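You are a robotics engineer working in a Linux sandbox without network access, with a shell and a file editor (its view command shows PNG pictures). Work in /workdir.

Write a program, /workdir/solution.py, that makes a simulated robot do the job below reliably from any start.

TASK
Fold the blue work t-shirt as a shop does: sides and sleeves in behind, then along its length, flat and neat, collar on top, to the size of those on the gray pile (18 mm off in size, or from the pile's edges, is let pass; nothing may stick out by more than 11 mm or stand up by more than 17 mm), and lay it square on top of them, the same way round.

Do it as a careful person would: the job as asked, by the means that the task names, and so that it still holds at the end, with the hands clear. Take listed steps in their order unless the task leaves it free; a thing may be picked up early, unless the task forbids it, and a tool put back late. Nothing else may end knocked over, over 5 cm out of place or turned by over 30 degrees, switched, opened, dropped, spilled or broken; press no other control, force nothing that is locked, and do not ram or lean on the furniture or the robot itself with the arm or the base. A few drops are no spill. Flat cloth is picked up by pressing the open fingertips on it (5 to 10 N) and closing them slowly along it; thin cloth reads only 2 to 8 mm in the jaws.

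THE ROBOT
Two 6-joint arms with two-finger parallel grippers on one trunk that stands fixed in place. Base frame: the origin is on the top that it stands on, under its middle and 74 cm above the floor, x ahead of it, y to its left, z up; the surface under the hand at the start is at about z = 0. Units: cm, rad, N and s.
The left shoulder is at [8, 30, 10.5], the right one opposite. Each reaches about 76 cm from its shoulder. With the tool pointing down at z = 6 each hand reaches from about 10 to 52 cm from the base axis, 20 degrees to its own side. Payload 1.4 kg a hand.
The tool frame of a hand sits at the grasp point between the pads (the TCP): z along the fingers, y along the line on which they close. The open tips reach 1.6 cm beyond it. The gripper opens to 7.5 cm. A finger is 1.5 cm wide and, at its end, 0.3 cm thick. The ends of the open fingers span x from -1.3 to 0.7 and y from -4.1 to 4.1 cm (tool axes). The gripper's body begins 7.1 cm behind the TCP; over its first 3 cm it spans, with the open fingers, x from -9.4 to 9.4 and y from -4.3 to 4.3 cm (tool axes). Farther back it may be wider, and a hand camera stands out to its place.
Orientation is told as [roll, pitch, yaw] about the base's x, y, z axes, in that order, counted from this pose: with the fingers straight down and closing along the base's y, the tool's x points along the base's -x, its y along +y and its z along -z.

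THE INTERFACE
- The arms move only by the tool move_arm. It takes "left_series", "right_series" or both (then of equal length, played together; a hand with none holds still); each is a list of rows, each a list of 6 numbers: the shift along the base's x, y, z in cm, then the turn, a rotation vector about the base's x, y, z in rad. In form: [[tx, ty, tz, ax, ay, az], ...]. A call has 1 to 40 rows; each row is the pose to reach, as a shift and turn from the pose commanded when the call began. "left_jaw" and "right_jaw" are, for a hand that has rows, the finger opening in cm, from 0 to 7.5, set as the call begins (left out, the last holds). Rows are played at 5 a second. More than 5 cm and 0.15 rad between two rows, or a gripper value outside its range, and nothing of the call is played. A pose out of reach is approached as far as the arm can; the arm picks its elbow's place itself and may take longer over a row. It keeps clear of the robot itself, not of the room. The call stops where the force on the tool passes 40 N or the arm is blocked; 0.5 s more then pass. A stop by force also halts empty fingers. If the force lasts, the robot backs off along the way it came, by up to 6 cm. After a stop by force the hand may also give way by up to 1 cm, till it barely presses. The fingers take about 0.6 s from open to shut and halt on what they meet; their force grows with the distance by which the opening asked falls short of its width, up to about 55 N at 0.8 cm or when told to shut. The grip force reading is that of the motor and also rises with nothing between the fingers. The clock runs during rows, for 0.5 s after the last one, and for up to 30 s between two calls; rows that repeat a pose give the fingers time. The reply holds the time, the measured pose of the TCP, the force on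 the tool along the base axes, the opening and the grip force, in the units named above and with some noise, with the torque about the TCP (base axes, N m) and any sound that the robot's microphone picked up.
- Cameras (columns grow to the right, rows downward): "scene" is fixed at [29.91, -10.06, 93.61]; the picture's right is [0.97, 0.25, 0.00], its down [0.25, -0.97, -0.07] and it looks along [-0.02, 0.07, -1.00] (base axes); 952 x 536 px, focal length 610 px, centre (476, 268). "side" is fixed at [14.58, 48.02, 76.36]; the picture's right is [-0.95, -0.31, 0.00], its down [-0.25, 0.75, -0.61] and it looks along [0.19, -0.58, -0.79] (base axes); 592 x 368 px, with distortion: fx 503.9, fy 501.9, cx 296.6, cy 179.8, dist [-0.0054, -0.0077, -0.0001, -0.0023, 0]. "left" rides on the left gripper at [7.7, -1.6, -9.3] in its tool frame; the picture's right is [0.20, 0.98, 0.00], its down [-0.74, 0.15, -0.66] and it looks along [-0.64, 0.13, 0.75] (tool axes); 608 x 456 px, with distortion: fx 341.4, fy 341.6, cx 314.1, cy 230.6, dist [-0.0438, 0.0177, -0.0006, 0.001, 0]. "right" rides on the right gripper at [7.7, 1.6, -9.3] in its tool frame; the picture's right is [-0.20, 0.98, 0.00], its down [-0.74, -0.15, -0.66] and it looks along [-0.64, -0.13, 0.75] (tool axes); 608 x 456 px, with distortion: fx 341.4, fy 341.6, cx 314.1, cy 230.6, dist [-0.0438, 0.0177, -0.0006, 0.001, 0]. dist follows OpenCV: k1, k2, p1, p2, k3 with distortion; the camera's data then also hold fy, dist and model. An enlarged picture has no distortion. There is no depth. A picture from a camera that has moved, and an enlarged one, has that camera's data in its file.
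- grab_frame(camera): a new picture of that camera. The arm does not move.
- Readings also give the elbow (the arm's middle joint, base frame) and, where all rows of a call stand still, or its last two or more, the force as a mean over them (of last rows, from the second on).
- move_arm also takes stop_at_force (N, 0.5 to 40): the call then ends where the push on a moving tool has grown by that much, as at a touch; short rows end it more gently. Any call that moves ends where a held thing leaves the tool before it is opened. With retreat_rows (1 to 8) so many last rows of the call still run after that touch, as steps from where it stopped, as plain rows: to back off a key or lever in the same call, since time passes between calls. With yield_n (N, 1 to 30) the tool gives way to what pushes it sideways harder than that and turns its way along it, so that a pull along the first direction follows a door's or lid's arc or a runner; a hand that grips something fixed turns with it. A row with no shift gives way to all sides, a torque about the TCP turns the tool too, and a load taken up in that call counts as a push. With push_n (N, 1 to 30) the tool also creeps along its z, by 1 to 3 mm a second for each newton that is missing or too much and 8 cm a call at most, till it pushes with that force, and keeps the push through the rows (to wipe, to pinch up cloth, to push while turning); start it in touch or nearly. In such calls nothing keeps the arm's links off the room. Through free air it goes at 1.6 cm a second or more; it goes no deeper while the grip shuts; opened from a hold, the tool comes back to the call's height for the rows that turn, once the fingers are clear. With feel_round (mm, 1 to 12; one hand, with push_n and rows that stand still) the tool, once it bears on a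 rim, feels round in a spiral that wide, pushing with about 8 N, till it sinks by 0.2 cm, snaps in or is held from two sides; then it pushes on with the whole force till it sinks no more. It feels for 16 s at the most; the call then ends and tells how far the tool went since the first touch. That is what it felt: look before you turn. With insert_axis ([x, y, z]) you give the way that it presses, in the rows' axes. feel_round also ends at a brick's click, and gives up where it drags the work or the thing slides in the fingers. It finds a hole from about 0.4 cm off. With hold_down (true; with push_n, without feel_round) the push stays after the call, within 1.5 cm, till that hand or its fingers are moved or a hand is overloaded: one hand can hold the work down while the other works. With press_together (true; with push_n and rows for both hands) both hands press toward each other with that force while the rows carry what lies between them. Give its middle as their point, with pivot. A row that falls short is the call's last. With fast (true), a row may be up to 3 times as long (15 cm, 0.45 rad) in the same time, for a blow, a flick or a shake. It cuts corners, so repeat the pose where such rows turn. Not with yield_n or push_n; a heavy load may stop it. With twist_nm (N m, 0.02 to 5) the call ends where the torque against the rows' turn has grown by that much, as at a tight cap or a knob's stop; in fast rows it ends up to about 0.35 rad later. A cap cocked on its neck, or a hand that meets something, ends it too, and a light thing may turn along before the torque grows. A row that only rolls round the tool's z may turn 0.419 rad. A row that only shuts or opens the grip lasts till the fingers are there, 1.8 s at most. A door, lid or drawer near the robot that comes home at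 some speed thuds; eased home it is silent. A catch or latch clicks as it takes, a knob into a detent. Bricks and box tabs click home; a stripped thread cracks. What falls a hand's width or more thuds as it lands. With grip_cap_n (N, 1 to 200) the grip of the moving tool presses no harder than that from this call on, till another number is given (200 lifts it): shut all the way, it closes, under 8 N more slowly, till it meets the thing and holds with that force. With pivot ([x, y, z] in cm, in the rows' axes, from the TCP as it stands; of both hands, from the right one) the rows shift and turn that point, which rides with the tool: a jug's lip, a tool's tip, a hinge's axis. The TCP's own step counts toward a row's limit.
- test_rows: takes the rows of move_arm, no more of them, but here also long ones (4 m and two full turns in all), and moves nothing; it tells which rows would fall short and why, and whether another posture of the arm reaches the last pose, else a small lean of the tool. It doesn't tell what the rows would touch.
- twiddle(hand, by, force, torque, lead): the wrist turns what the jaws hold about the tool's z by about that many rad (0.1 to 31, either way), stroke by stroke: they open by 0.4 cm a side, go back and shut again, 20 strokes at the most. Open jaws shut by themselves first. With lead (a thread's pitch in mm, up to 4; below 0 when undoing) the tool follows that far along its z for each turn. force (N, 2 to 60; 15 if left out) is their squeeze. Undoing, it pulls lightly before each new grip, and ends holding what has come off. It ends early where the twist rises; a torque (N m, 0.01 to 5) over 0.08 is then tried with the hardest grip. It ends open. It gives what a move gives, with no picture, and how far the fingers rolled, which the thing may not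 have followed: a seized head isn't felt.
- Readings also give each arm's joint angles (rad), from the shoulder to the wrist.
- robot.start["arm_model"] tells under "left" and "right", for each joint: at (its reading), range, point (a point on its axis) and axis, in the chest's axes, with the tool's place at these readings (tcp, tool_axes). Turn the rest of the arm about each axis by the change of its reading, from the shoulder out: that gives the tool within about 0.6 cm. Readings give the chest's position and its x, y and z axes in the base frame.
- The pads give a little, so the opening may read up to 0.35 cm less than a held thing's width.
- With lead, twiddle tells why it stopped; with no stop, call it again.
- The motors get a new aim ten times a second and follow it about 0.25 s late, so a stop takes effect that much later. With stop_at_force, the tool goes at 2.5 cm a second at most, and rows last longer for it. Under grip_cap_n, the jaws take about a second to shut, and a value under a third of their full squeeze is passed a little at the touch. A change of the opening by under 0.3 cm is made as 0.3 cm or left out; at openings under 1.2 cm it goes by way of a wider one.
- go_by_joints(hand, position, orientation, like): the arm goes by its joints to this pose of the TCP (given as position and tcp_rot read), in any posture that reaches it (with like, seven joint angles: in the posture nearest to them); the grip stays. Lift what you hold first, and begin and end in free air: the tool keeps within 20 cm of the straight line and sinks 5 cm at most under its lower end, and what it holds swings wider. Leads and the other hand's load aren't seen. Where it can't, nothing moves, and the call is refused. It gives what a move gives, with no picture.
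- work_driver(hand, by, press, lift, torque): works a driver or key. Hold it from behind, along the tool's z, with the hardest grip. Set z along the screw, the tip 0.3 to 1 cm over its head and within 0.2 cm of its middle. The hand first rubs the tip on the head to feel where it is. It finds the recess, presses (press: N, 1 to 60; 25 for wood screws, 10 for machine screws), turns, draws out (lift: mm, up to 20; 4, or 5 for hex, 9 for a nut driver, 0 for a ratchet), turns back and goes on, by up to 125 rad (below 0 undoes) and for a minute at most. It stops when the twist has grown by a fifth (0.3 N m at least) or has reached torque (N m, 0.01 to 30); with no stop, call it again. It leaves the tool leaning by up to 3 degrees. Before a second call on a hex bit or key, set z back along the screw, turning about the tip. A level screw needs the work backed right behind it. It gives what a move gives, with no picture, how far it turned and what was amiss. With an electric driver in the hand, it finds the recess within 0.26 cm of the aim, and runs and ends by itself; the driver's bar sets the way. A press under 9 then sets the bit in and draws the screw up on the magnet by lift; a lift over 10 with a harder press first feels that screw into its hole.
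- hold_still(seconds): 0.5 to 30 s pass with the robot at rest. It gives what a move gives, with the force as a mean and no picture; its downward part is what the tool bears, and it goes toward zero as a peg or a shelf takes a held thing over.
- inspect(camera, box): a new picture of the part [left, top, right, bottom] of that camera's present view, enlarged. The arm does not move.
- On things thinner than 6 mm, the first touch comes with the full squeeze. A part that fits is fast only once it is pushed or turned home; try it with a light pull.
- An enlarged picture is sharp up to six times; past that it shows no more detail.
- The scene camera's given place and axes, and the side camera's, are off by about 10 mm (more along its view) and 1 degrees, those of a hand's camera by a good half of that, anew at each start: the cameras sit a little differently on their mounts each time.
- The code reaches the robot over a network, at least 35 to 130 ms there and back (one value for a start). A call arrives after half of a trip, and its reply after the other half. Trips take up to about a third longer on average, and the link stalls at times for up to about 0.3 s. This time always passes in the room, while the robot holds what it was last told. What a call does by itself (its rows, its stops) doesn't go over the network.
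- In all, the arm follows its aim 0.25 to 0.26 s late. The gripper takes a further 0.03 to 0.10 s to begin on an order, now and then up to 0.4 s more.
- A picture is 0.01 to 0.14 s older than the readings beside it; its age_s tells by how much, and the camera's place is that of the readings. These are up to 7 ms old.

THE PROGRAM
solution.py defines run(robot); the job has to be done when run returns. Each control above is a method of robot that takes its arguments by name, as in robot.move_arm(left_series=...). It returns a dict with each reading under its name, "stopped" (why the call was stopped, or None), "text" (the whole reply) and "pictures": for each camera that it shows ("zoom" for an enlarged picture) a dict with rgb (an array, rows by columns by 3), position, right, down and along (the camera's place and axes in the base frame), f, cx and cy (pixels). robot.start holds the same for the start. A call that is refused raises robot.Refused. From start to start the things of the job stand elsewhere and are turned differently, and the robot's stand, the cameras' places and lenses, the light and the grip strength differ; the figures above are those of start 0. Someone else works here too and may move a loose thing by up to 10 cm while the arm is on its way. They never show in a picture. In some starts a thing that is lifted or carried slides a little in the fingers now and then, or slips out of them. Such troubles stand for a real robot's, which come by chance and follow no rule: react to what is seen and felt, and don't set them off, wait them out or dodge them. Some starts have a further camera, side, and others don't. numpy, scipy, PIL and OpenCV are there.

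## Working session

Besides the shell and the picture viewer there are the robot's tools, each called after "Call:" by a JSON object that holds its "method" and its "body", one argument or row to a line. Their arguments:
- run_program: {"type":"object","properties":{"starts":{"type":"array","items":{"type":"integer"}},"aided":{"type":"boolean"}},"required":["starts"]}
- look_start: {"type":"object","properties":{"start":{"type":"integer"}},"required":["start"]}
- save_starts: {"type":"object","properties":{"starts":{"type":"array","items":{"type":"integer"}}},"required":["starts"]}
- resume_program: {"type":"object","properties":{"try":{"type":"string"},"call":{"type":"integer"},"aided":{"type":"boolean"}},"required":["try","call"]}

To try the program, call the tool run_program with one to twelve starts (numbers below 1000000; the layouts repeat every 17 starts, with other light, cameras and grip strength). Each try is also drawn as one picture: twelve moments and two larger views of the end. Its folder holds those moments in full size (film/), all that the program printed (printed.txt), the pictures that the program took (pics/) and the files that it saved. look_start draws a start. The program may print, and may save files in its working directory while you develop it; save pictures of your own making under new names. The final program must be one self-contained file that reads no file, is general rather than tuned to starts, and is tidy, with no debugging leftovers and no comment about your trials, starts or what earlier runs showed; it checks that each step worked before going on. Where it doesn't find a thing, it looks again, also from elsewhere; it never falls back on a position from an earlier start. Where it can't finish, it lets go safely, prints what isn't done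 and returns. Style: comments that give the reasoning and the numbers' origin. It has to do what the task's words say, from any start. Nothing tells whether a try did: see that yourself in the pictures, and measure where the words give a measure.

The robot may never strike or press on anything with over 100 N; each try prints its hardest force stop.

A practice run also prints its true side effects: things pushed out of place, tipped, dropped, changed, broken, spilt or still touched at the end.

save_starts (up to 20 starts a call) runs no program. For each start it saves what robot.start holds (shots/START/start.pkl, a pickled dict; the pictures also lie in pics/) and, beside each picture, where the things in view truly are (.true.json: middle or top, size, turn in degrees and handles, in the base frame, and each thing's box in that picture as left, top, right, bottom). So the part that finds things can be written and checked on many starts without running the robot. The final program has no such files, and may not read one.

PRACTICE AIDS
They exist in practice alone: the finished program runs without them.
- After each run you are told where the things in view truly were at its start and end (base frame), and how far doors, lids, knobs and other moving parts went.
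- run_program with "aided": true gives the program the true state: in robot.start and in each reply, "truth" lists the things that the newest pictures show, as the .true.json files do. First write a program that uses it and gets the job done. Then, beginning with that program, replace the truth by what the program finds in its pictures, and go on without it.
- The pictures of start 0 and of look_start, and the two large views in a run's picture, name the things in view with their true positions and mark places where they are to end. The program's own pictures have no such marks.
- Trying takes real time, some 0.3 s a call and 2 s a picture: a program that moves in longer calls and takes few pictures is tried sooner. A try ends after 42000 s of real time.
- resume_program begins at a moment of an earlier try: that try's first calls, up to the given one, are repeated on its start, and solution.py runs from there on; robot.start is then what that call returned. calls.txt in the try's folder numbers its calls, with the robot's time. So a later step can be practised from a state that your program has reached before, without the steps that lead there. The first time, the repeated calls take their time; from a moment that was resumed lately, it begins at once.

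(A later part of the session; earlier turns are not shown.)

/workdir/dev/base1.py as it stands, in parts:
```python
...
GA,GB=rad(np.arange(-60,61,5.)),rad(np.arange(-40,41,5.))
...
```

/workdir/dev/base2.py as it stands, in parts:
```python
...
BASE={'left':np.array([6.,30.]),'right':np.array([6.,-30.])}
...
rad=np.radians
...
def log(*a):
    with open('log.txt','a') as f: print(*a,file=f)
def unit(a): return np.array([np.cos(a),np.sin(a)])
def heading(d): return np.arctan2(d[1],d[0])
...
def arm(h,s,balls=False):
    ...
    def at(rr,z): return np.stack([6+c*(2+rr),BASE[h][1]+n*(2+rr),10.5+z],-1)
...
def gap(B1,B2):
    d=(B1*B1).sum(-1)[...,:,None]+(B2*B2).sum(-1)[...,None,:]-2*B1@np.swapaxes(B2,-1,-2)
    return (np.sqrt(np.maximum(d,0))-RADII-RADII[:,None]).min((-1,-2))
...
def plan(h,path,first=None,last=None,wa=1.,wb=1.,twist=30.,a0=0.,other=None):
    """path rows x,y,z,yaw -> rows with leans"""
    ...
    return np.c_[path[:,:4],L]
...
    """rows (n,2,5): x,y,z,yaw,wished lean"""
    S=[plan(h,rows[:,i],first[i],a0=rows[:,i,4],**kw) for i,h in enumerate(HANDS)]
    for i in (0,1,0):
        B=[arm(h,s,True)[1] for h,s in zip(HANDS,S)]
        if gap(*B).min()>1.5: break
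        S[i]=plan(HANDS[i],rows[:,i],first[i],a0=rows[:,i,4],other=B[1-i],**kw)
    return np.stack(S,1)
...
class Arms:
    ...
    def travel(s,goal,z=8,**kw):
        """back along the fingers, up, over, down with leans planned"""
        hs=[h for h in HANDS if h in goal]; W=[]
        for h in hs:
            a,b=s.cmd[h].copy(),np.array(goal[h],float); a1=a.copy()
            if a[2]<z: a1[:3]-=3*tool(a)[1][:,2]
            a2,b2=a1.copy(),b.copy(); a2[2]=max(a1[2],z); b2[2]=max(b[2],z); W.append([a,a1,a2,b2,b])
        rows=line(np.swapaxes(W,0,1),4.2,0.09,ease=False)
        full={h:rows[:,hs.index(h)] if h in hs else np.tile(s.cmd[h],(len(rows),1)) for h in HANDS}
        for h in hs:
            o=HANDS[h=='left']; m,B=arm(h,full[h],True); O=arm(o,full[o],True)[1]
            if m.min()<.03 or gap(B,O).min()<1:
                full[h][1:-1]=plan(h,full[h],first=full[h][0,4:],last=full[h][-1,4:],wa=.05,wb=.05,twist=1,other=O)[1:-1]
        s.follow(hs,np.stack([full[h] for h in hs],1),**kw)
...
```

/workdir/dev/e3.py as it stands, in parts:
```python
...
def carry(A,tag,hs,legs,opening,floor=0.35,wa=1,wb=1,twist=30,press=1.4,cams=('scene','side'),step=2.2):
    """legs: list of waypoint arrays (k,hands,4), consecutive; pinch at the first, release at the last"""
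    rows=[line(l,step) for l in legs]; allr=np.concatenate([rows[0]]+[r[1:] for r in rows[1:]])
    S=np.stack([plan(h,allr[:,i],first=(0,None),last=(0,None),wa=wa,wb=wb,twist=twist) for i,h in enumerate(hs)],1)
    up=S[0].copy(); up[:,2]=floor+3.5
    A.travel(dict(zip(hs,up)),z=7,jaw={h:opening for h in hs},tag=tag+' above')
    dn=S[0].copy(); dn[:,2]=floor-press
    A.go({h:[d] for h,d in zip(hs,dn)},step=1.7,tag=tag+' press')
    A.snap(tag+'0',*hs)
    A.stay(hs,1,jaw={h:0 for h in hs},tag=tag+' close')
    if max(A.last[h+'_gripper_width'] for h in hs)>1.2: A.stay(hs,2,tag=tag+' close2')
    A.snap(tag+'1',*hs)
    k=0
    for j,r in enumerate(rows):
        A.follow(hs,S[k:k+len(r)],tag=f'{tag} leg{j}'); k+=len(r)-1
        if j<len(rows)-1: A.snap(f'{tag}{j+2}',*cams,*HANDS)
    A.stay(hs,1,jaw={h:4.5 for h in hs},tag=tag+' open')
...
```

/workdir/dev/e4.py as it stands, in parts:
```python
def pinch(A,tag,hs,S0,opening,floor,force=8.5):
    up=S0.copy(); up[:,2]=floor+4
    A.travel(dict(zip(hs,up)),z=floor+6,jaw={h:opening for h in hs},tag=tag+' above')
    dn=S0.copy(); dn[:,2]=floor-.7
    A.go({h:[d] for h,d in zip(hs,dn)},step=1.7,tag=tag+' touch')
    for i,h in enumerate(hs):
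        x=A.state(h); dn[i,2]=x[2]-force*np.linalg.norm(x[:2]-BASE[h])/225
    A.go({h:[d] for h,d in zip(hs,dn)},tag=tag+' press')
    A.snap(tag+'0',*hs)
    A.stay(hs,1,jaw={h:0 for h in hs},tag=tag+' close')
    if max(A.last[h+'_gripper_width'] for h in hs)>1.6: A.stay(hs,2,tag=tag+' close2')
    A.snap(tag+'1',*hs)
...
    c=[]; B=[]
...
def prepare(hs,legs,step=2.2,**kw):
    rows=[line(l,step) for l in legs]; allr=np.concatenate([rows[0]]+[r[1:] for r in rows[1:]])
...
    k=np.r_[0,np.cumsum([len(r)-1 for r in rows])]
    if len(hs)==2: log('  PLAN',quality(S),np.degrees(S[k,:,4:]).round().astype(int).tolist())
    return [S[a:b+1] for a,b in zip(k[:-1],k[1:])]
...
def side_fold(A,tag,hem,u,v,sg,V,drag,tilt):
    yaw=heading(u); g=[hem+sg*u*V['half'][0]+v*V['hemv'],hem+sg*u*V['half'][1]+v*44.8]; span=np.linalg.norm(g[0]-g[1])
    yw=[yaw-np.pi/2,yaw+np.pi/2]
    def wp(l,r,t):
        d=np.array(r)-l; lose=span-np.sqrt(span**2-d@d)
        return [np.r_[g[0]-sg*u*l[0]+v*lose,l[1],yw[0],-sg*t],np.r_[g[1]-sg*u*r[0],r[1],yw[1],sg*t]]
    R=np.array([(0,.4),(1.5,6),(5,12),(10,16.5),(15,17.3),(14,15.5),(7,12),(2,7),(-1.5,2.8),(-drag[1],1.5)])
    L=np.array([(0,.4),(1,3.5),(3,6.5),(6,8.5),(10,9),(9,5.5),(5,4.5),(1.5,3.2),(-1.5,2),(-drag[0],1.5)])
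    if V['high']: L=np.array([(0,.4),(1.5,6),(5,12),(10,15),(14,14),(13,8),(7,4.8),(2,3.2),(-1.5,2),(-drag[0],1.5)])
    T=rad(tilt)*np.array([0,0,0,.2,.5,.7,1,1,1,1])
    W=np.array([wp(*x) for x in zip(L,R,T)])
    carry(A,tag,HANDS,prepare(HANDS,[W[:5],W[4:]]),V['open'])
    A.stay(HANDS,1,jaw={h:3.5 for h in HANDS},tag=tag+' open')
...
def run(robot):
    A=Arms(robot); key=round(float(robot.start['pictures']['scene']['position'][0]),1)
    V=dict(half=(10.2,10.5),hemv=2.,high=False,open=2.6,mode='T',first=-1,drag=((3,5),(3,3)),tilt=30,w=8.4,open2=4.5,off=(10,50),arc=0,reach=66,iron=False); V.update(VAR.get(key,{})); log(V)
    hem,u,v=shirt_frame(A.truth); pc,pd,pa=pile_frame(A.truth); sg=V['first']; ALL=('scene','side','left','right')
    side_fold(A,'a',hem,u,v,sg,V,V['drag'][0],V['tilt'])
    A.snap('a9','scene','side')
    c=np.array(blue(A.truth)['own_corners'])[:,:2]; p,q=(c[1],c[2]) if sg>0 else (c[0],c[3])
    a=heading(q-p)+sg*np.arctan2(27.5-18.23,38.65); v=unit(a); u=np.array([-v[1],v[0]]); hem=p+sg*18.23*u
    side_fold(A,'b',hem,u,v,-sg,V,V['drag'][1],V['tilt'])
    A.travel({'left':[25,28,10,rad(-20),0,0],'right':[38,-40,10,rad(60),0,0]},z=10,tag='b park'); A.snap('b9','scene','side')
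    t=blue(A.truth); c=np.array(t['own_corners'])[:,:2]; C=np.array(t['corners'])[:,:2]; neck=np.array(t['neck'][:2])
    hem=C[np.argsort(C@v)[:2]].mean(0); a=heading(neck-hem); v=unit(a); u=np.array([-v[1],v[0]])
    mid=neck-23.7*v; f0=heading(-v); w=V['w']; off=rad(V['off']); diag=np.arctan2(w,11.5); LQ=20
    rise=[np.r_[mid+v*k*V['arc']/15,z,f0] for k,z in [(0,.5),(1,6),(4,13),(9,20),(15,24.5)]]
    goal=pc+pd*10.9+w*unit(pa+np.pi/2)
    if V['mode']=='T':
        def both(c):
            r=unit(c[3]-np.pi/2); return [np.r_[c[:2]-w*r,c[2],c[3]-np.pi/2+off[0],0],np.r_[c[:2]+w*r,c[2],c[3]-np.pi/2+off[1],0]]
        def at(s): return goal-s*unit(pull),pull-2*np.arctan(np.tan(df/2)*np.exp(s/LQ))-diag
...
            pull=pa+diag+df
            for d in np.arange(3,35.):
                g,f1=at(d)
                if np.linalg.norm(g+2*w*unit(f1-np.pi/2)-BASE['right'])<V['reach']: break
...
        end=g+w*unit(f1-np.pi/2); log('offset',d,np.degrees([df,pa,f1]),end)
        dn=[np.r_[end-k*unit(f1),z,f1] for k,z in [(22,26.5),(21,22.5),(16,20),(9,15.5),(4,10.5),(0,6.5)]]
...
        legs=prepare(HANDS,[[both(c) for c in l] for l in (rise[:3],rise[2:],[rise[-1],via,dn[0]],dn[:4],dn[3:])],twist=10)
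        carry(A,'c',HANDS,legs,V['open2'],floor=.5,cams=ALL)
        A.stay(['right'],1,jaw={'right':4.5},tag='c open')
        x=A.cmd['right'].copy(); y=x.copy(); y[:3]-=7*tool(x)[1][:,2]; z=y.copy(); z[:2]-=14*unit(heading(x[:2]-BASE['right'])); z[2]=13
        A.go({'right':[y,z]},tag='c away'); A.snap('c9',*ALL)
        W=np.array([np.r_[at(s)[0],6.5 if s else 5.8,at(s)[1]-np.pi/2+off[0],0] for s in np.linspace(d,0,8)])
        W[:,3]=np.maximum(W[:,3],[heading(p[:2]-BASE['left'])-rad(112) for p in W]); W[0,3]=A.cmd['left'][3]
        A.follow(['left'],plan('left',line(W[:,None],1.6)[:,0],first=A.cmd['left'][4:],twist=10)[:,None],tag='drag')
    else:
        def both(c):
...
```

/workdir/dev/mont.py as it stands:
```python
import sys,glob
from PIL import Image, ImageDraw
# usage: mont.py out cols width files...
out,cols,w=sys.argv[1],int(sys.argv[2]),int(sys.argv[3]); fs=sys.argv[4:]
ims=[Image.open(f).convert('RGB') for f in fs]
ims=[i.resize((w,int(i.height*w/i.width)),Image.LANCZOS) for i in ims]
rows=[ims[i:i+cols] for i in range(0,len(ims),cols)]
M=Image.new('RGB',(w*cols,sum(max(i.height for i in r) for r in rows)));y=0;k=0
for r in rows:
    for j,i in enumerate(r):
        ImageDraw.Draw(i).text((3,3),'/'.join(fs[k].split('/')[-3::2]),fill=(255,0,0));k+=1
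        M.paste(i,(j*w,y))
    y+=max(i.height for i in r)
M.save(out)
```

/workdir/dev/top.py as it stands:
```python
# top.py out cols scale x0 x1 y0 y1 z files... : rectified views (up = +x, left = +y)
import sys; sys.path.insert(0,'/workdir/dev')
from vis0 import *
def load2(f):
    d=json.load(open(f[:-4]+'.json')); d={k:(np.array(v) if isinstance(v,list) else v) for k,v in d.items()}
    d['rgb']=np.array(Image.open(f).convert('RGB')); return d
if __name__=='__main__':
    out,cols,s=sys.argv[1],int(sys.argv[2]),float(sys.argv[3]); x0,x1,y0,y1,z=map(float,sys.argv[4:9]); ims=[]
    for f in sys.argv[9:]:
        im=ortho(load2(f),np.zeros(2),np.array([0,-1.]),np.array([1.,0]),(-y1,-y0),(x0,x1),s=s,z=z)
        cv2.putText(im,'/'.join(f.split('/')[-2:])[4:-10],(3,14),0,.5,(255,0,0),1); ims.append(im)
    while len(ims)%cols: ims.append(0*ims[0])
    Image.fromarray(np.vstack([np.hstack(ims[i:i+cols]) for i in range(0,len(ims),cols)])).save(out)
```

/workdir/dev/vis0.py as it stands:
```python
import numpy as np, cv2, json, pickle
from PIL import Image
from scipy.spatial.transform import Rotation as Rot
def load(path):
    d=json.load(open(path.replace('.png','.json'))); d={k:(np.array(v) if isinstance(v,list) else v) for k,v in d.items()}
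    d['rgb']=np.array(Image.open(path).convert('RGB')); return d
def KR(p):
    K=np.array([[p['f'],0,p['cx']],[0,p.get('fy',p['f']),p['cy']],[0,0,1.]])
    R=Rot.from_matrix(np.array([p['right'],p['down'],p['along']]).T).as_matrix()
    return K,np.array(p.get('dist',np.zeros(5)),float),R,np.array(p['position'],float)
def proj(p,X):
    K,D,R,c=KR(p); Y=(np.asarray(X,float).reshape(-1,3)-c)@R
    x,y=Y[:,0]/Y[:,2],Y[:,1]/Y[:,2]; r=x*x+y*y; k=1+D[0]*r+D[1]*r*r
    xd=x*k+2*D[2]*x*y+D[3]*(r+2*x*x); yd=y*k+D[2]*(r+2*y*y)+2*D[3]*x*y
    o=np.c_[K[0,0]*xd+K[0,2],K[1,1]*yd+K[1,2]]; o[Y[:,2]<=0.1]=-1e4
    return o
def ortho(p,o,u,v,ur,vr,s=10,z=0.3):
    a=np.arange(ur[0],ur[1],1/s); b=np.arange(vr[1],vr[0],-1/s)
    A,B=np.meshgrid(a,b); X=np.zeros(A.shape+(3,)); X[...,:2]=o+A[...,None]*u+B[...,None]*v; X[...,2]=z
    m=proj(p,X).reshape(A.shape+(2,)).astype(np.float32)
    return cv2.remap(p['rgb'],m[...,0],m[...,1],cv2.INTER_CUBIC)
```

```bash
cd /workdir; python3 - <<'E'
s=open('dev/e4.py').read()
a=s.index("        df=.35*max(pa,0)"); b=s.index("        end=g+w*unit")
s=s[:a]+'''        def at(s): return goal-s*unit(pull),pull-2*np.arctan(np.tan(df/2)*np.exp(s/LQ))-diag
        for df in rad(np.arange(0,41,2.)):
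            pull=pa+diag+df
            for d in np.arange(3,35.):
                g,f1=at(d)
                if np.linalg.norm(g+2*w*unit(f1-np.pi/2)-BASE['right'])<V['reach']: break
            if np.linalg.norm(g-22*unit(f1)-BASE['left'])>20.5: break
'''+s[b:]
s=s.replace("log('offset',d,np.degrees(f1),end)","log('offset',d,np.degrees([df,pa,f1]),end)")
s=s.replace("[(23,27),(21.5,22.5),(16,20)","[(22,26.5),(21,22.5),(16,20)").replace("        for x in dn[:3]: x[3]+=rad(12)*np.linalg.norm(x[:2]-end)/23\n","        via=(rise[-1]+dn[0])/2; via[0]=max(via[0],32); via[2]=27\n").replace("[rise[-1],dn[0]],dn[:4],dn[3:])],twist=10)\n        carry","[rise[-1],via,dn[0]],dn[:4],dn[3:])],twist=10)\n        carry")
# plan the hover pose together with the rest
s=s.replace("""    S=plan2(allr,first=(0,None),**kw) if len(hs)==2 else plan(hs[0],allr[:,0],first=(0,None),a0=allr[:,0,4],**kw)[:,None]
""","""    b=grip_leans(hs,allr[0])
    S=plan2(allr,first=[(0,x) for x in b],**kw) if len(hs)==2 else plan(hs[0],allr[:,0],first=(0,b[0]),a0=allr[:,0,4],**kw)[:,None]
""")
s=s.replace("def prepare(","""def grip_leans(hs,row):
    c=[]; B=[]
    for h,x in zip(hs,row):
        m,b=arm(h,[[np.r_[x[:2],x[2]+dz,x[3],0,g] for g in GB] for dz in (0,4)],True); c.append(GB**2+300*np.maximum(.04-m.min(0),0)); B.append(b)
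    if len(hs)==1: return [GB[c[0].argmin()]]
    t=c[0][:,None]+c[1]+5*np.maximum(2-gap(B[0][:,:,None],B[1][:,None]).min(0),0)
    return GB[list(np.unravel_index(t.argmin(),t.shape))]
def prepare(""")
open('dev/e4.py','w').write(s)
s=open('dev/base2.py').read()
s=s.replace("def plan2(rows,**kw):","def plan2(rows,first,**kw):").replace("a0=rows[:,i,4],**kw) for i,h","first[i],a0=rows[:,i,4],**kw) for i,h").replace("a0=rows[:,i,4],other=B[1-i]","first[i],a0=rows[:,i,4],other=B[1-i]")
open('dev/base2.py','w').write(s)
E
cat > /tmp/mk.py <<'E'
import sys; sys.path.insert(0,'/workdir/dev'); from mk import mk
mk(['base2.py','e4.py'],{
0:dict(iron=True),
1:dict(drag=((3,9),(4,2)),high=True),
2:dict(w=7.2,off=(10,60),first=1,drag=((4,3),(3,4))),
4:dict(w=9.2,off=(10,80),tilt=0),
5:dict(arc=8,open2=6.,hemv=4.,iron=True),
7:dict(mode='M',arc=15),
8:dict(high=True,half=(9.8,10.3)),
9:dict(w=9.2,open2=3.5,open=2.),
10:dict(w=7.2,off=(20,50),iron=True,first=1,drag=((4,3),(3,4)),high=True),
12:dict(mode='M',arc=10,w=7.2),
13:dict(off=(10,30),reach=63,open=2.),
16:dict(mode='M',arc=12,w=9.2,high=True)})
E
python3 /tmp/mk.py; timeout 250 python3 dev/fake.py 0 1 2 4 5 7 8 9 10 12 13 16; grep PLAN /tmp/f{0,8,7}/log.txt
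```

```text
[0, 1, 2, 4, 5, 7, 8, 9, 10, 12, 13, 16]
0 t 89 cpu 1.7 
    offset 10.0 [  0. -10. -10.] [45.66 31.2 ] 
    !! park L -0.00@0:3 R 0.22@0:0 gap 10.7@0 n 12
1 t 75 cpu 1.1 
    offset 15.0 [20.   19.   -1.94] [47.14 30.1 ] 
    !! c leg2 L -0.04@24:6 R 0.06@5:3 gap 2.2@25 n 26
2 t 74 cpu 1.2 
    offset 15.0 [ 8.    7.   -1.84] [47.79 27.8 ] 
    !! c leg2 L -0.01@24:6 R 0.10@9:0 gap 2.5@22 n 25
4 t 74 cpu 0.8 
    offset 11.0 [ 0. -7. -7.] [47.26 30.6 ]
5 t 88 cpu 1.5 
    offset 11.0 [22.   12.   -3.24] [45.8  30.45] 
    !! c above L -0.20@12:3 R 0.09@12:8 gap -0.9@12 n 13 
    !! c touch L -0.02@0:3 R 0.09@1:8 gap -0.8@0 n 3 
    !! c press L 0.22@0:0 R 0.09@0:8 gap -0.4@0 n 1 
    !! c close L 0.22@0:0 R 0.09@0:8 gap -0.4@0 n 1 
    !! c leg2 L -0.05@29:6 R 0.07@12:3 gap 2.4@30 n 31 
    !! c leg3 L -0.02@0:6 R 0.09@1:0 gap 2.1@0 n 11
7 t 82 cpu 0.8
8 t 75 cpu 0.8 
    offset 18.0 [20.   28.    1.11] [48.61 27.63]
9 t 76 cpu 0.6 
    offset 9.0 [ 0. -6. -6.] [42.36 34.1 ] 
    !! c leg2 L -0.13@24:6 R 0.05@28:0 gap 2.5@4 n 31 
    !! c leg3 L -0.01@0:3 R 0.07@2:5 gap 3.4@0 n 11
10 t 89 cpu 1.1 
    offset 5.0 [  0. -22. -22.] [41.38 33.54] 
    !! c above L 0.04@11:3 R 0.22@0:3 gap -1.0@11 n 12 
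    !! c touch L 0.12@0:3 R 0.37@0:8 gap -0.9@0 n 3 
    !! c press L 0.30@0:3 R 0.37@0:8 gap -0.2@0 n 1 
    !! c close L 0.30@0:3 R 0.37@0:8 gap -0.2@0 n 1
12 t 82 cpu 0.7
13 t 76 cpu 0.8 
    offset 14.0 [ 2.   -7.   -9.03] [44.34 28.37] 
    !! c leg2 L -0.07@24:6 R 0.05@23:5 gap 2.2@17 n 26
16 t 82 cpu 0.6
/tmp/f0/log.txt:  PLAN L 0.08@29:6 R 0.11@27:6 gap 16.6@17 n 30 [[[0, 0], [0, 0]], [[14, 0], [-16, 0]], [[30, 0], [-6, 0]]]
/tmp/f0/log.txt:  PLAN L 0.08@24:3 R 0.05@14:3 gap 19.0@8 n 29 [[[0, 0], [0, 0]], [[-16, 0], [-6, 0]], [[-18, 0], [12, 0]]]
/tmp/f0/log.txt:  PLAN L 0.01@40:6 R 0.05@13:3 gap 1.8@37 n 64 [[[0, 42], [0, 30]], [[-36, 6], [-2, 12]], [[-46, 8], [-18, 24]], [[20, -36], [42, -18]], [[6, 0], [36, -6]], [[0, 0], [36, -6]]]
/tmp/f8/log.txt:  PLAN L 0.14@10:3 R 0.10@28:6 gap 17.5@22 n 31 [[[0, 0], [0, 0]], [[14, 0], [-16, 0]], [[30, 0], [-12, 0]]]
/tmp/f8/log.txt:  PLAN L 0.06@11:3 R 0.05@14:3 gap 18.6@14 n 30 [[[0, 0], [0, 0]], [[-2, 0], [-6, 0]], [[-12, 0], [12, 0]]]
/tmp/f8/log.txt:  PLAN L 0.00@38:6 R 0.05@14:3 gap 2.1@3 n 59 [[[0, 30], [0, 18]], [[-36, 12], [-6, 12]], [[-38, 12], [-14, 28]], [[34, -15], [39, -6]], [[6, 0], [36, 0]], [[0, 0], [36, 6]]]
/tmp/f7/log.txt:  PLAN L 0.36@29:6 R 0.10@11:3 gap 17.2@17 n 30 [[[0, 0], [0, 0]], [[14, 0], [-16, 0]], [[30, 0], [-12, 0]]]
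/tmp/f7/log.txt:  PLAN L 0.07@15:3 R 0.06@14:3 gap 20.1@7 n 29 [[[0, 0], [0, 0]], [[-11, 0], [-6, 0]], [[-12, 6], [6, 0]]]
/tmp/f7/log.txt:  PLAN L 0.08@19:0 R 0.07@14:3 gap 2.0@3 n 40 [[[0, 30], [0, 42]], [[-36, 24], [0, 6]], [[-63, 36], [0, 24]], [[-36, 18], [0, 2]], [[-30, 6], [0, 0]]]
```

```bash
cd /workdir; python3 - <<'E'
s=open('dev/e4.py').read()
s=s.replace("for dz in (0,4)]","for dz in (0,3)]").replace("np.maximum(2-gap(B[0]","np.maximum(1.2-gap(B[0]").replace("up[:,2]=floor+4","up[:,2]=floor+3").replace("z=floor+6,jaw","z=floor+4,jaw")
s=s.replace("-BASE['left'])>20.5","-BASE['left'])>21.5 and (g-22*unit(f1))[0]>23").replace("via=(rise[-1]+dn[0])/2; via[0]=max(via[0],32)","via=.35*rise[-1]+.65*dn[0]; via[0]=max(via[0],33)")
s=s.replace("    side_fold(A,'a',hem,u,v,sg,V,V['drag'][0],V['tilt'])","    dr=np.array(V['drag'][0],float); dr[int(sg<0)]+=np.clip(43*(heading(u)-rad(V['uh'])),0,5 if sg<0 else 14)\n    side_fold(A,'a',hem,u,v,sg,V,dr,V['tilt'])").replace("drag=((3,5),(3,3))","drag=((3,3),(3,3)),uh=3")
# extra drag is spread over the whole way down
s=s.replace("    T=rad(tilt)*","    for Q,d in zip((L,R),drag): Q[5:-1,0]-=max(d-3,0)*np.array([.1,.35,.65,.9])\n    T=rad(tilt)*")
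s=s.replace("A.travel({'left':[25,28,10,rad(-20),0,0],'right':[38,-40,10,rad(60),0,0]},z=10,tag='b park')","A.travel({'left':[24,27,8,rad(-20),0,0],'right':[38,-40,8,rad(60),0,0]},z=8,tag='b park')")
open('dev/e4.py','w').write(s)
s=open('dev/base2.py').read()
s=s.replace("b2[2]=max(b[2],z); W.append([a,a1,a2,b2,b])","b2[2]=max(b[2],z); m=(a2+b2)/2; m[2]=b2[2]; W.append([a,a1,a2,m,b2,b])")
open('dev/base2.py','w').write(s)
E
sed -i "s/1:dict(drag=((3,9),(4,2)),high=True)/1:dict(drag=((3,3),(7,2)),high=True)/; s/5:dict(arc=8/5:dict(first=1,arc=8/; s/10:dict(w=7.2,off=(20,50)/10:dict(w=7.2,off=(15,65)/" /tmp/mk.py; python3 /tmp/mk.py; timeout 250 python3 dev/fake.py 0 1 2 4 5 7 8 9 10 12 13 16; grep PLAN /tmp/f{0,8,7,5}/log.txt
```

```text
[0, 1, 2, 4, 5, 7, 8, 9, 10, 12, 13, 16]
0 t 87 cpu 1.6 
    offset 10.0 [  0. -10. -10.] [45.66 31.2 ] 
    !! park L -0.00@0:3 R 0.22@0:0 gap 10.7@0 n 12
1 t 75 cpu 1.2 
    offset 15.0 [20.   19.   -1.94] [47.14 30.1 ]
2 t 74 cpu 1.2 
    offset 15.0 [12.    7.   -6.09] [48.05 27.15]
4 t 74 cpu 0.9 
    offset 11.0 [ 0. -7. -7.] [47.26 30.6 ]
5 t 87 cpu 1.2 
    offset 11.0 [26.   12.   -5.62] [46.19 30.24] 
    !! c leg2 L -0.01@28:6 R 0.08@21:0 gap 2.0@29 n 30
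7 t 82 cpu 1.0
8 t 74 cpu 1.0 
    offset 18.0 [22.  28.  -1.1] [48.91 27.58]
9 t 76 cpu 1.3 
    offset 8.0 [ 8.   -6.   -9.91] [43.25 33.84]
10 t 88 cpu 1.3 
    offset 5.0 [  0. -22. -22.] [41.38 33.54]
12 t 82 cpu 1.4
13 t 76 cpu 1.2 
    offset 13.0 [  4.    -7.   -10.65] [45.2  28.55] 
    !! c leg2 L -0.01@25:6 R 0.05@24:5 gap 2.1@26 n 27
16 t 81 cpu 1.1
/tmp/f0/log.txt:  PLAN L 0.08@30:3 R 0.11@23:6 gap 16.5@18 n 31 [[[0, 0], [0, 0]], [[14, 0], [-16, 0]], [[30, 0], [0, 0]]]
/tmp/f0/log.txt:  PLAN L 0.06@22:3 R 0.08@20:3 gap 19.2@8 n 29 [[[0, 0], [0, 0]], [[-16, 0], [-12, 0]], [[-18, 0], [12, 0]]]
/tmp/f0/log.txt:  PLAN L 0.02@44:6 R 0.06@48:5 gap 2.0@45 n 65 [[[0, 30], [0, 18]], [[-30, 18], [0, 12]], [[-39, 18], [-12, 24]], [[20, -36], [42, -18]], [[6, 0], [36, -6]], [[0, 0], [36, -6]]]
/tmp/f8/log.txt:  PLAN L 0.14@10:3 R 0.07@31:6 gap 17.4@27 n 32 [[[0, 0], [0, 0]], [[14, 0], [-16, 0]], [[30, 0], [-6, 0]]]
/tmp/f8/log.txt:  PLAN L 0.06@11:3 R 0.07@16:3 gap 18.3@13 n 30 [[[0, 0], [0, 0]], [[-2, 0], [-12, 0]], [[-12, 0], [12, 0]]]
/tmp/f8/log.txt:  PLAN L 0.03@40:3 R 0.05@59:0 gap 1.9@20 n 60 [[[0, 18], [0, 12]], [[-30, 12], [0, 12]], [[-30, 12], [-6, 30]], [[30, -16], [36, -6]], [[6, 0], [36, 0]], [[0, 0], [36, 0]]]
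/tmp/f7/log.txt:  PLAN L 0.36@30:6 R 0.09@27:6 gap 17.1@18 n 31 [[[0, 0], [0, 0]], [[14, 0], [-16, 0]], [[30, 0], [-6, 0]]]
/tmp/f7/log.txt:  PLAN L 0.06@28:3 R 0.07@12:3 gap 20.3@7 n 29 [[[0, 0], [0, 0]], [[-12, 6], [-9, 0]], [[-12, 6], [12, 0]]]
/tmp/f7/log.txt:  PLAN L 0.09@13:0 R 0.06@19:3 gap 2.0@2 n 40 [[[0, 30], [0, 36]], [[-36, 24], [0, 6]], [[-60, 42], [0, 24]], [[-36, 20], [0, 4]], [[-30, 6], [0, 0]]]
/tmp/f5/log.txt:  PLAN L 0.07@29:3 R 0.07@14:3 gap 17.5@7 n 30 [[[0, 0], [0, 0]], [[-12, 0], [-6, 0]], [[-6, 12], [0, 0]]]
/tmp/f5/log.txt:  PLAN L 0.33@8:3 R 0.11@10:3 gap 15.1@28 n 29 [[[0, 0], [0, 0]], [[14, 0], [-16, 0]], [[30, 0], [-30, 0]]]
/tmp/f5/log.txt:  PLAN L -0.01@45:6 R 0.08@38:0 gap 2.0@46 n 66 [[[0, 24], [0, 18]], [[-36, 18], [-9, 14]], [[-45, 12], [-18, 24]], [[29, -33], [42, -16]], [[6, 0], [36, 0]], [[0, 0], [36, 0]]]
```

Call:
{"method": "run_program", "body": {
  "starts": [0,1,2,4,5,7,8,9,10,12,13,16],
  "aided": true
}}

```text
start 0: the program ran to its end; ended at 103 s after 101 calls; force stops 0; side effects: none; picture: runs/005_start0/film.png
truly, at the start (base frame, cm): blue work t-shirt middle [35.4, -9.2, 0.2], its own corners (two of the hem, then the upper outer ends) [[45.9, 20.8, 0.2], [10.8, 10.8, 0.3], [12.5, -28.9, 0.3], [65.3, -13.8, 0.3]], the middle of its top edge [41.6, -30.7, 0.2], 100% lying open; folded gray t-shirt middle [43.9, 37.5, 3.1], turned 80.0 degrees; folded gray t-shirt middle [43.0, 37.9, 1.0], turned 78.0 degrees; white wash tub middle [7.0, -56.0, 3.5], turned 90.0 degrees
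truly, at the end (base frame, cm): blue work t-shirt middle [43.9, 34.6, 4.4], its own corners (two of the hem, then the upper outer ends) [[31.0, 23.8, 0.6], [35.2, 48.0, 4.3], [37.8, 39.4, 5.4], [35.4, 31.6, 4.9]], the middle of its top edge [32.9, 33.8, 4.7], 35% lying open; folded gray t-shirt middle [44.6, 38.9, 1.0], turned 81.0 degrees

start 1: the program ran to its end; ended at 93 s after 89 calls; force stops 0; side effects: none; picture: runs/005_start1/film.png
truly, at the start (base frame, cm): blue work t-shirt middle [33.9, -8.8, 0.2], its own corners (two of the hem, then the upper outer ends) [[42.9, 21.7, 0.2], [8.3, 10.0, 0.3], [11.9, -29.5, 0.3], [63.9, -12.0, 0.3]], the middle of its top edge [41.0, -30.0, 0.2], 100% lying open; folded gray t-shirt middle [43.7, 41.5, 3.1], turned 109.0 degrees; folded gray t-shirt middle [42.8, 40.2, 1.0], turned 106.0 degrees; white wash tub middle [7.0, -56.0, 3.5], turned 90.0 degrees
truly, at the end (base frame, cm): blue work t-shirt middle [42.4, 46.4, 5.5], its own corners (two of the hem, then the upper outer ends) [[34.2, 37.1, 4.5], [35.7, 48.6, 4.3], [38.0, 45.7, 6.5], [30.8, 37.1, 0.6]], the middle of its top edge [33.9, 40.1, 5.2], 25% lying open; folded gray t-shirt middle [43.7, 41.5, 3.1], turned 109.0 degrees; folded gray t-shirt middle [42.8, 40.2, 1.0], turned 106.0 degrees

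start 2: the program ran to its end; ended at 90 s after 89 calls; force stops 0; side effects: none; picture: runs/005_start2/film.png
truly, at the start (base frame, cm): blue work t-shirt middle [38.2, -10.4, 0.2], its own corners (two of the hem, then the upper outer ends) [[52.4, 18.0, 0.2], [16.4, 12.6, 0.3], [13.0, -27.0, 0.3], [67.2, -18.9, 0.3]], the middle of its top edge [41.5, -32.5, 0.2], 100% lying open; folded gray t-shirt middle [48.3, 37.5, 3.1], turned 97.0 degrees; folded gray t-shirt middle [47.1, 36.5, 1.0], turned 94.0 degrees; white wash tub middle [7.0, -56.0, 3.5], turned 90.0 degrees
truly, at the end (base frame, cm): blue work t-shirt middle [45.9, 39.7, 4.3], its own corners (two of the hem, then the upper outer ends) [[37.8, 38.5, 0.1], [35.1, 49.3, 0.2], [29.1, 40.1, 0.1], [54.1, 27.4, 0.1]], the middle of its top edge [38.6, 34.6, 0.8], 35% lying open; folded gray t-shirt middle [51.0, 38.5, 1.0], turned 90.0 degrees; folded gray t-shirt middle [53.3, 39.5, 3.1], turned 92.0 degrees

start 4: the program ran to its end; ended at 83 s after 89 calls; force stops 0; side effects: none; picture: runs/005_start4/film.png
truly, at the start (base frame, cm): blue work t-shirt middle [36.7, -12.1, 0.2], its own corners (two of the hem, then the upper outer ends) [[48.0, 17.6, 0.2], [12.6, 8.6, 0.3], [13.3, -31.1, 0.3], [66.4, -17.6, 0.3]], the middle of its top edge [42.3, -33.8, 0.2], 100% lying open; folded gray t-shirt middle [45.8, 37.7, 3.1], turned 83.0 degrees; folded gray t-shirt middle [44.9, 38.1, 1.0], turned 80.0 degrees; white wash tub middle [7.0, -56.0, 3.5], turned 90.0 degrees
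truly, at the end (base frame, cm): blue work t-shirt middle [46.8, 36.9, 4.4], its own corners (two of the hem, then the upper outer ends) [[33.8, 27.5, 2.2], [40.5, 48.1, 4.9], [40.8, 51.6, 0.1], [38.0, 31.1, 4.7]], the middle of its top edge [33.9, 30.3, 4.6], 39% lying open; folded gray t-shirt middle [44.9, 38.1, 1.0], turned 80.0 degrees; folded gray t-shirt middle [45.8, 37.7, 3.1], turned 83.0 degrees

start 5: the program ran to its end; ended at 98 s after 101 calls; force stops 0; side effects: none; picture: runs/005_start5/film.png
truly, at the start (base frame, cm): blue work t-shirt middle [35.9, -9.4, 0.2], its own corners (two of the hem, then the upper outer ends) [[46.1, 20.7, 0.2], [11.1, 10.5, 0.3], [13.0, -29.2, 0.2], [65.7, -13.9, 0.3]], the middle of its top edge [42.1, -30.9, 0.2], 100% lying open; folded gray t-shirt middle [41.1, 38.7, 3.1], turned 102.0 degrees; folded gray t-shirt middle [40.0, 37.4, 1.0], turned 99.0 degrees; white wash tub middle [7.0, -56.0, 3.5], turned 90.0 degrees
truly, at the end (base frame, cm): blue work t-shirt middle [44.1, 36.4, 4.1], its own corners (two of the hem, then the upper outer ends) [[37.1, 22.2, 1.2], [30.3, 42.2, 5.7], [31.9, 42.2, 5.2], [38.7, 30.0, 4.7]], the middle of its top edge [33.9, 31.3, 4.6], 33% lying open; folded gray t-shirt middle [42.5, 41.2, 3.1], turned 113.0 degrees; folded gray t-shirt middle [41.3, 39.1, 1.0], turned 106.0 degrees

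start 7: the program ran to its end; ended at 99 s after 103 calls; force stops 0; side effects: none; picture: runs/005_start7/film.png
truly, at the start (base frame, cm): blue work t-shirt middle [38.9, -11.7, 0.2], its own corners (two of the hem, then the upper outer ends) [[53.2, 16.7, 0.2], [17.1, 11.3, 0.3], [13.6, -28.2, 0.3], [67.9, -20.2, 0.3]], the middle of its top edge [42.2, -33.9, 0.2], 100% lying open; folded gray t-shirt middle [44.1, 41.0, 3.1], turned 109.0 degrees; folded gray t-shirt middle [43.2, 39.7, 1.0], turned 106.0 degrees; white wash tub middle [7.0, -56.0, 3.5], turned 90.0 degrees
truly, at the end (base frame, cm): blue work t-shirt middle [41.3, 42.5, 5.0], its own corners (two of the hem, then the upper outer ends) [[36.0, 29.7, 2.6], [33.1, 48.8, 3.2], [35.3, 45.5, 5.7], [37.5, 27.4, 1.5]], the middle of its top edge [28.1, 41.0, 1.6], 34% lying open; folded gray t-shirt middle [46.4, 43.1, 3.1], turned 98.0 degrees; folded gray t-shirt middle [44.3, 41.1, 1.0], turned 99.0 degrees

start 8: the program ran to its end; ended at 89 s after 89 calls; force stops 0; side effects: none; picture: runs/005_start8/film.png
truly, at the start (base frame, cm): blue work t-shirt middle [36.9, -7.3, 0.2], its own corners (two of the hem, then the upper outer ends) [[50.5, 21.4, 0.2], [14.5, 15.2, 0.3], [11.9, -24.4, 0.3], [66.0, -15.2, 0.3]], the middle of its top edge [40.6, -29.4, 0.2], 100% lying open; folded gray t-shirt middle [44.6, 41.4, 3.1], turned 118.0 degrees; folded gray t-shirt middle [44.0, 40.6, 1.0], turned 116.0 degrees; white wash tub middle [7.0, -56.0, 3.5], turned 90.0 degrees
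truly, at the end (base frame, cm): blue work t-shirt middle [47.0, 40.1, 4.4], its own corners (two of the hem, then the upper outer ends) [[47.8, 26.0, 1.4], [32.7, 42.3, 5.2], [37.1, 38.7, 5.0], [43.1, 34.1, 4.7]], the middle of its top edge [38.1, 33.6, 2.8], 31% lying open; folded gray t-shirt middle [45.9, 45.3, 3.1], turned 129.0 degrees; folded gray t-shirt middle [45.3, 43.6, 1.0], turned 123.0 degrees

start 9: the program crashed; ended at 61 s after 59 calls; force stops 0; side effects: work tee is still touched; picture: runs/005_start9/film.png
truly, at the start (base frame, cm): blue work t-shirt middle [34.9, -9.5, 0.2], its own corners (two of the hem, then the upper outer ends) [[44.6, 20.8, 0.2], [9.7, 9.9, 0.3], [12.4, -29.7, 0.3], [64.8, -13.4, 0.3]], the middle of its top edge [41.5, -30.9, 0.2], 100% lying open; folded gray t-shirt middle [39.1, 40.1, 3.1], turned 84.0 degrees; folded gray t-shirt middle [38.1, 40.4, 1.0], turned 81.0 degrees; white wash tub middle [7.0, -56.0, 3.5], turned 90.0 degrees
truly, at the end (base frame, cm): blue work t-shirt middle [33.4, 7.4, 13.8], its own corners (two of the hem, then the upper outer ends) [[42.5, 6.9, 0.5], [32.6, 16.6, 4.8], [25.2, 16.3, 9.2], [35.8, 3.9, 6.1]], the middle of its top edge [33.2, 0.1, 2.7], 20% lying open; folded gray t-shirt middle [39.1, 40.1, 3.1], turned 84.0 degrees; folded gray t-shirt middle [38.1, 40.4, 1.0], turned 81.0 degrees
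Traceback (most recent call last):
  File "solution.py", line 258, in run
    carry(A,'c',HANDS,legs,V['open2'],floor=.5,cams=ALL)
    ~~~~~^^^^^^^^^^^^^^^^^^^^^^^^^^^^^^^^^^^^^^^^^^^^^^^
  File "solution.py", line 208, in carry
    A.follow(hs,S,tag=f'{tag} leg{j}')
    ~~~~~~~~^^^^^^^^^^^^^^^^^^^^^^^^^^
  File "solution.py", line 129, in follow
    s.last=s.r.move_arm(**a); s.n+=1
           ~~~~~~~~~~~~^^^^^
Refused: row 1 steps farther than a row can; nothing moved

start 10: the program ran to its end; ended at 94 s after 101 calls; force stops 0; side effects: none; picture: runs/005_start10/film.png
truly, at the start (base frame, cm): blue work t-shirt middle [37.6, -11.6, 0.2], its own corners (two of the hem, then the upper outer ends) [[50.2, 17.5, 0.2], [14.5, 10.2, 0.3], [13.3, -29.5, 0.3], [67.0, -18.5, 0.3]], the middle of its top edge [42.1, -33.5, 0.2], 100% lying open; folded gray t-shirt middle [36.2, 38.5, 3.1], turned 68.0 degrees; folded gray t-shirt middle [35.1, 38.1, 1.0], turned 65.0 degrees
truly, at the end (base frame, cm): blue work t-shirt middle [34.5, 37.0, 5.6], its own corners (two of the hem, then the upper outer ends) [[30.2, 27.5, 2.9], [30.9, 49.6, 4.3], [28.1, 45.3, 5.3], [26.1, 33.8, 4.2]], the middle of its top edge [21.9, 38.9, 2.1], 34% lying open; folded gray t-shirt middle [36.9, 38.0, 3.1], turned 69.0 degrees; folded gray t-shirt middle [35.7, 37.8, 1.0], turned 66.0 degrees

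start 12: the program ran to its end; ended at 100 s after 103 calls; force stops 0; side effects: none; picture: runs/005_start12/film.png
truly, at the start (base frame, cm): blue work t-shirt middle [39.0, -6.6, 0.2], its own corners (two of the hem, then the upper outer ends) [[53.0, 21.9, 0.2], [17.0, 16.2, 0.3], [13.9, -23.4, 0.3], [68.1, -14.9, 0.3]], the middle of its top edge [42.5, -28.7, 0.2], 100% lying open; folded gray t-shirt middle [41.9, 39.7, 3.1], turned 105.0 degrees; folded gray t-shirt middle [40.8, 38.4, 1.0], turned 102.0 degrees; white wash tub middle [7.0, -56.0, 3.5], turned 90.0 degrees
truly, at the end (base frame, cm): blue work t-shirt middle [41.5, 47.2, 4.8], its own corners (two of the hem, then the upper outer ends) [[31.0, 47.6, 2.1], [42.4, 55.2, 0.8], [41.6, 57.4, 0.8], [35.1, 49.4, 2.7]], the middle of its top edge [30.4, 51.8, 0.2], 29% lying open; folded gray t-shirt middle [44.0, 41.6, 1.0], turned 79.0 degrees; folded gray t-shirt middle [47.7, 40.6, 3.1], turned 56.0 degrees

start 13: the program ran to its end; ended at 99 s after 89 calls; force stops 0; side effects: none; picture: runs/005_start13/film.png
truly, at the start (base frame, cm): blue work t-shirt middle [38.6, -6.2, 0.2], its own corners (two of the hem, then the upper outer ends) [[53.8, 21.6, 0.2], [17.6, 17.6, 0.3], [12.7, -21.9, 0.3], [67.3, -15.7, 0.3]], the middle of its top edge [41.1, -28.5, 0.2], 100% lying open; folded gray t-shirt middle [45.8, 36.9, 3.1], turned 83.0 degrees; folded gray t-shirt middle [44.9, 37.2, 1.0], turned 80.0 degrees; white wash tub middle [7.0, -56.0, 3.5], turned 90.0 degrees
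truly, at the end (base frame, cm): blue work t-shirt middle [43.4, 38.0, 4.5], its own corners (two of the hem, then the upper outer ends) [[38.9, 21.6, 1.3], [35.9, 45.0, 5.6], [37.6, 48.4, 1.4], [33.8, 23.4, 0.1]], the middle of its top edge [33.6, 42.5, 2.4], 34% lying open; folded gray t-shirt middle [47.5, 38.2, 1.0], turned 76.0 degrees; folded gray t-shirt middle [49.5, 38.1, 3.1], turned 77.0 degrees

start 16: the program ran to its end; ended at 85 s after 103 calls; force stops 0; side effects: none; picture: runs/005_start16/film.png
truly, at the start (base frame, cm): blue work t-shirt middle [37.5, -7.6, 0.2], its own corners (two of the hem, then the upper outer ends) [[52.5, 20.3, 0.2], [16.3, 16.0, 0.3], [11.8, -23.4, 0.3], [66.3, -16.9, 0.3]], the middle of its top edge [40.2, -29.8, 0.2], 100% lying open; folded gray t-shirt middle [42.9, 43.2, 3.1], turned 116.0 degrees; folded gray t-shirt middle [42.2, 42.4, 1.0], turned 113.0 degrees; white wash tub middle [7.0, -56.0, 3.5], turned 90.0 degrees
truly, at the end (base frame, cm): blue work t-shirt middle [39.9, -1.9, 1.7], its own corners (two of the hem, then the upper outer ends) [[50.0, -7.9, 0.4], [45.4, 12.5, 0.2], [39.2, -12.3, 0.1], [46.7, -0.5, 1.8]], the middle of its top edge [44.0, -13.7, 0.2], 30% lying open; folded gray t-shirt middle [42.9, 43.2, 3.1], turned 116.0 degrees; folded gray t-shirt middle [42.2, 42.4, 1.0], turned 113.0 degrees
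```

```bash
cd /workdir; python3 dev/top.py /tmp/a.png 4 6 5 70 -45 25 1 runs/005_start*/b9_scene.jpg; sed -i "s#'/'.join(fs\[k\].split('/')\[-3::2\])#'/'.join(fs[k].split('/')[-2:])[4:-4]#" dev/mont.py; python3 dev/mont.py /tmp/b.png 4 450 runs/005_start*/e1_side.jpg;  python3 dev/mont.py /tmp/c.png 4 450 runs/005_start*/c3_side.jpg
```

```text
(no output)
```

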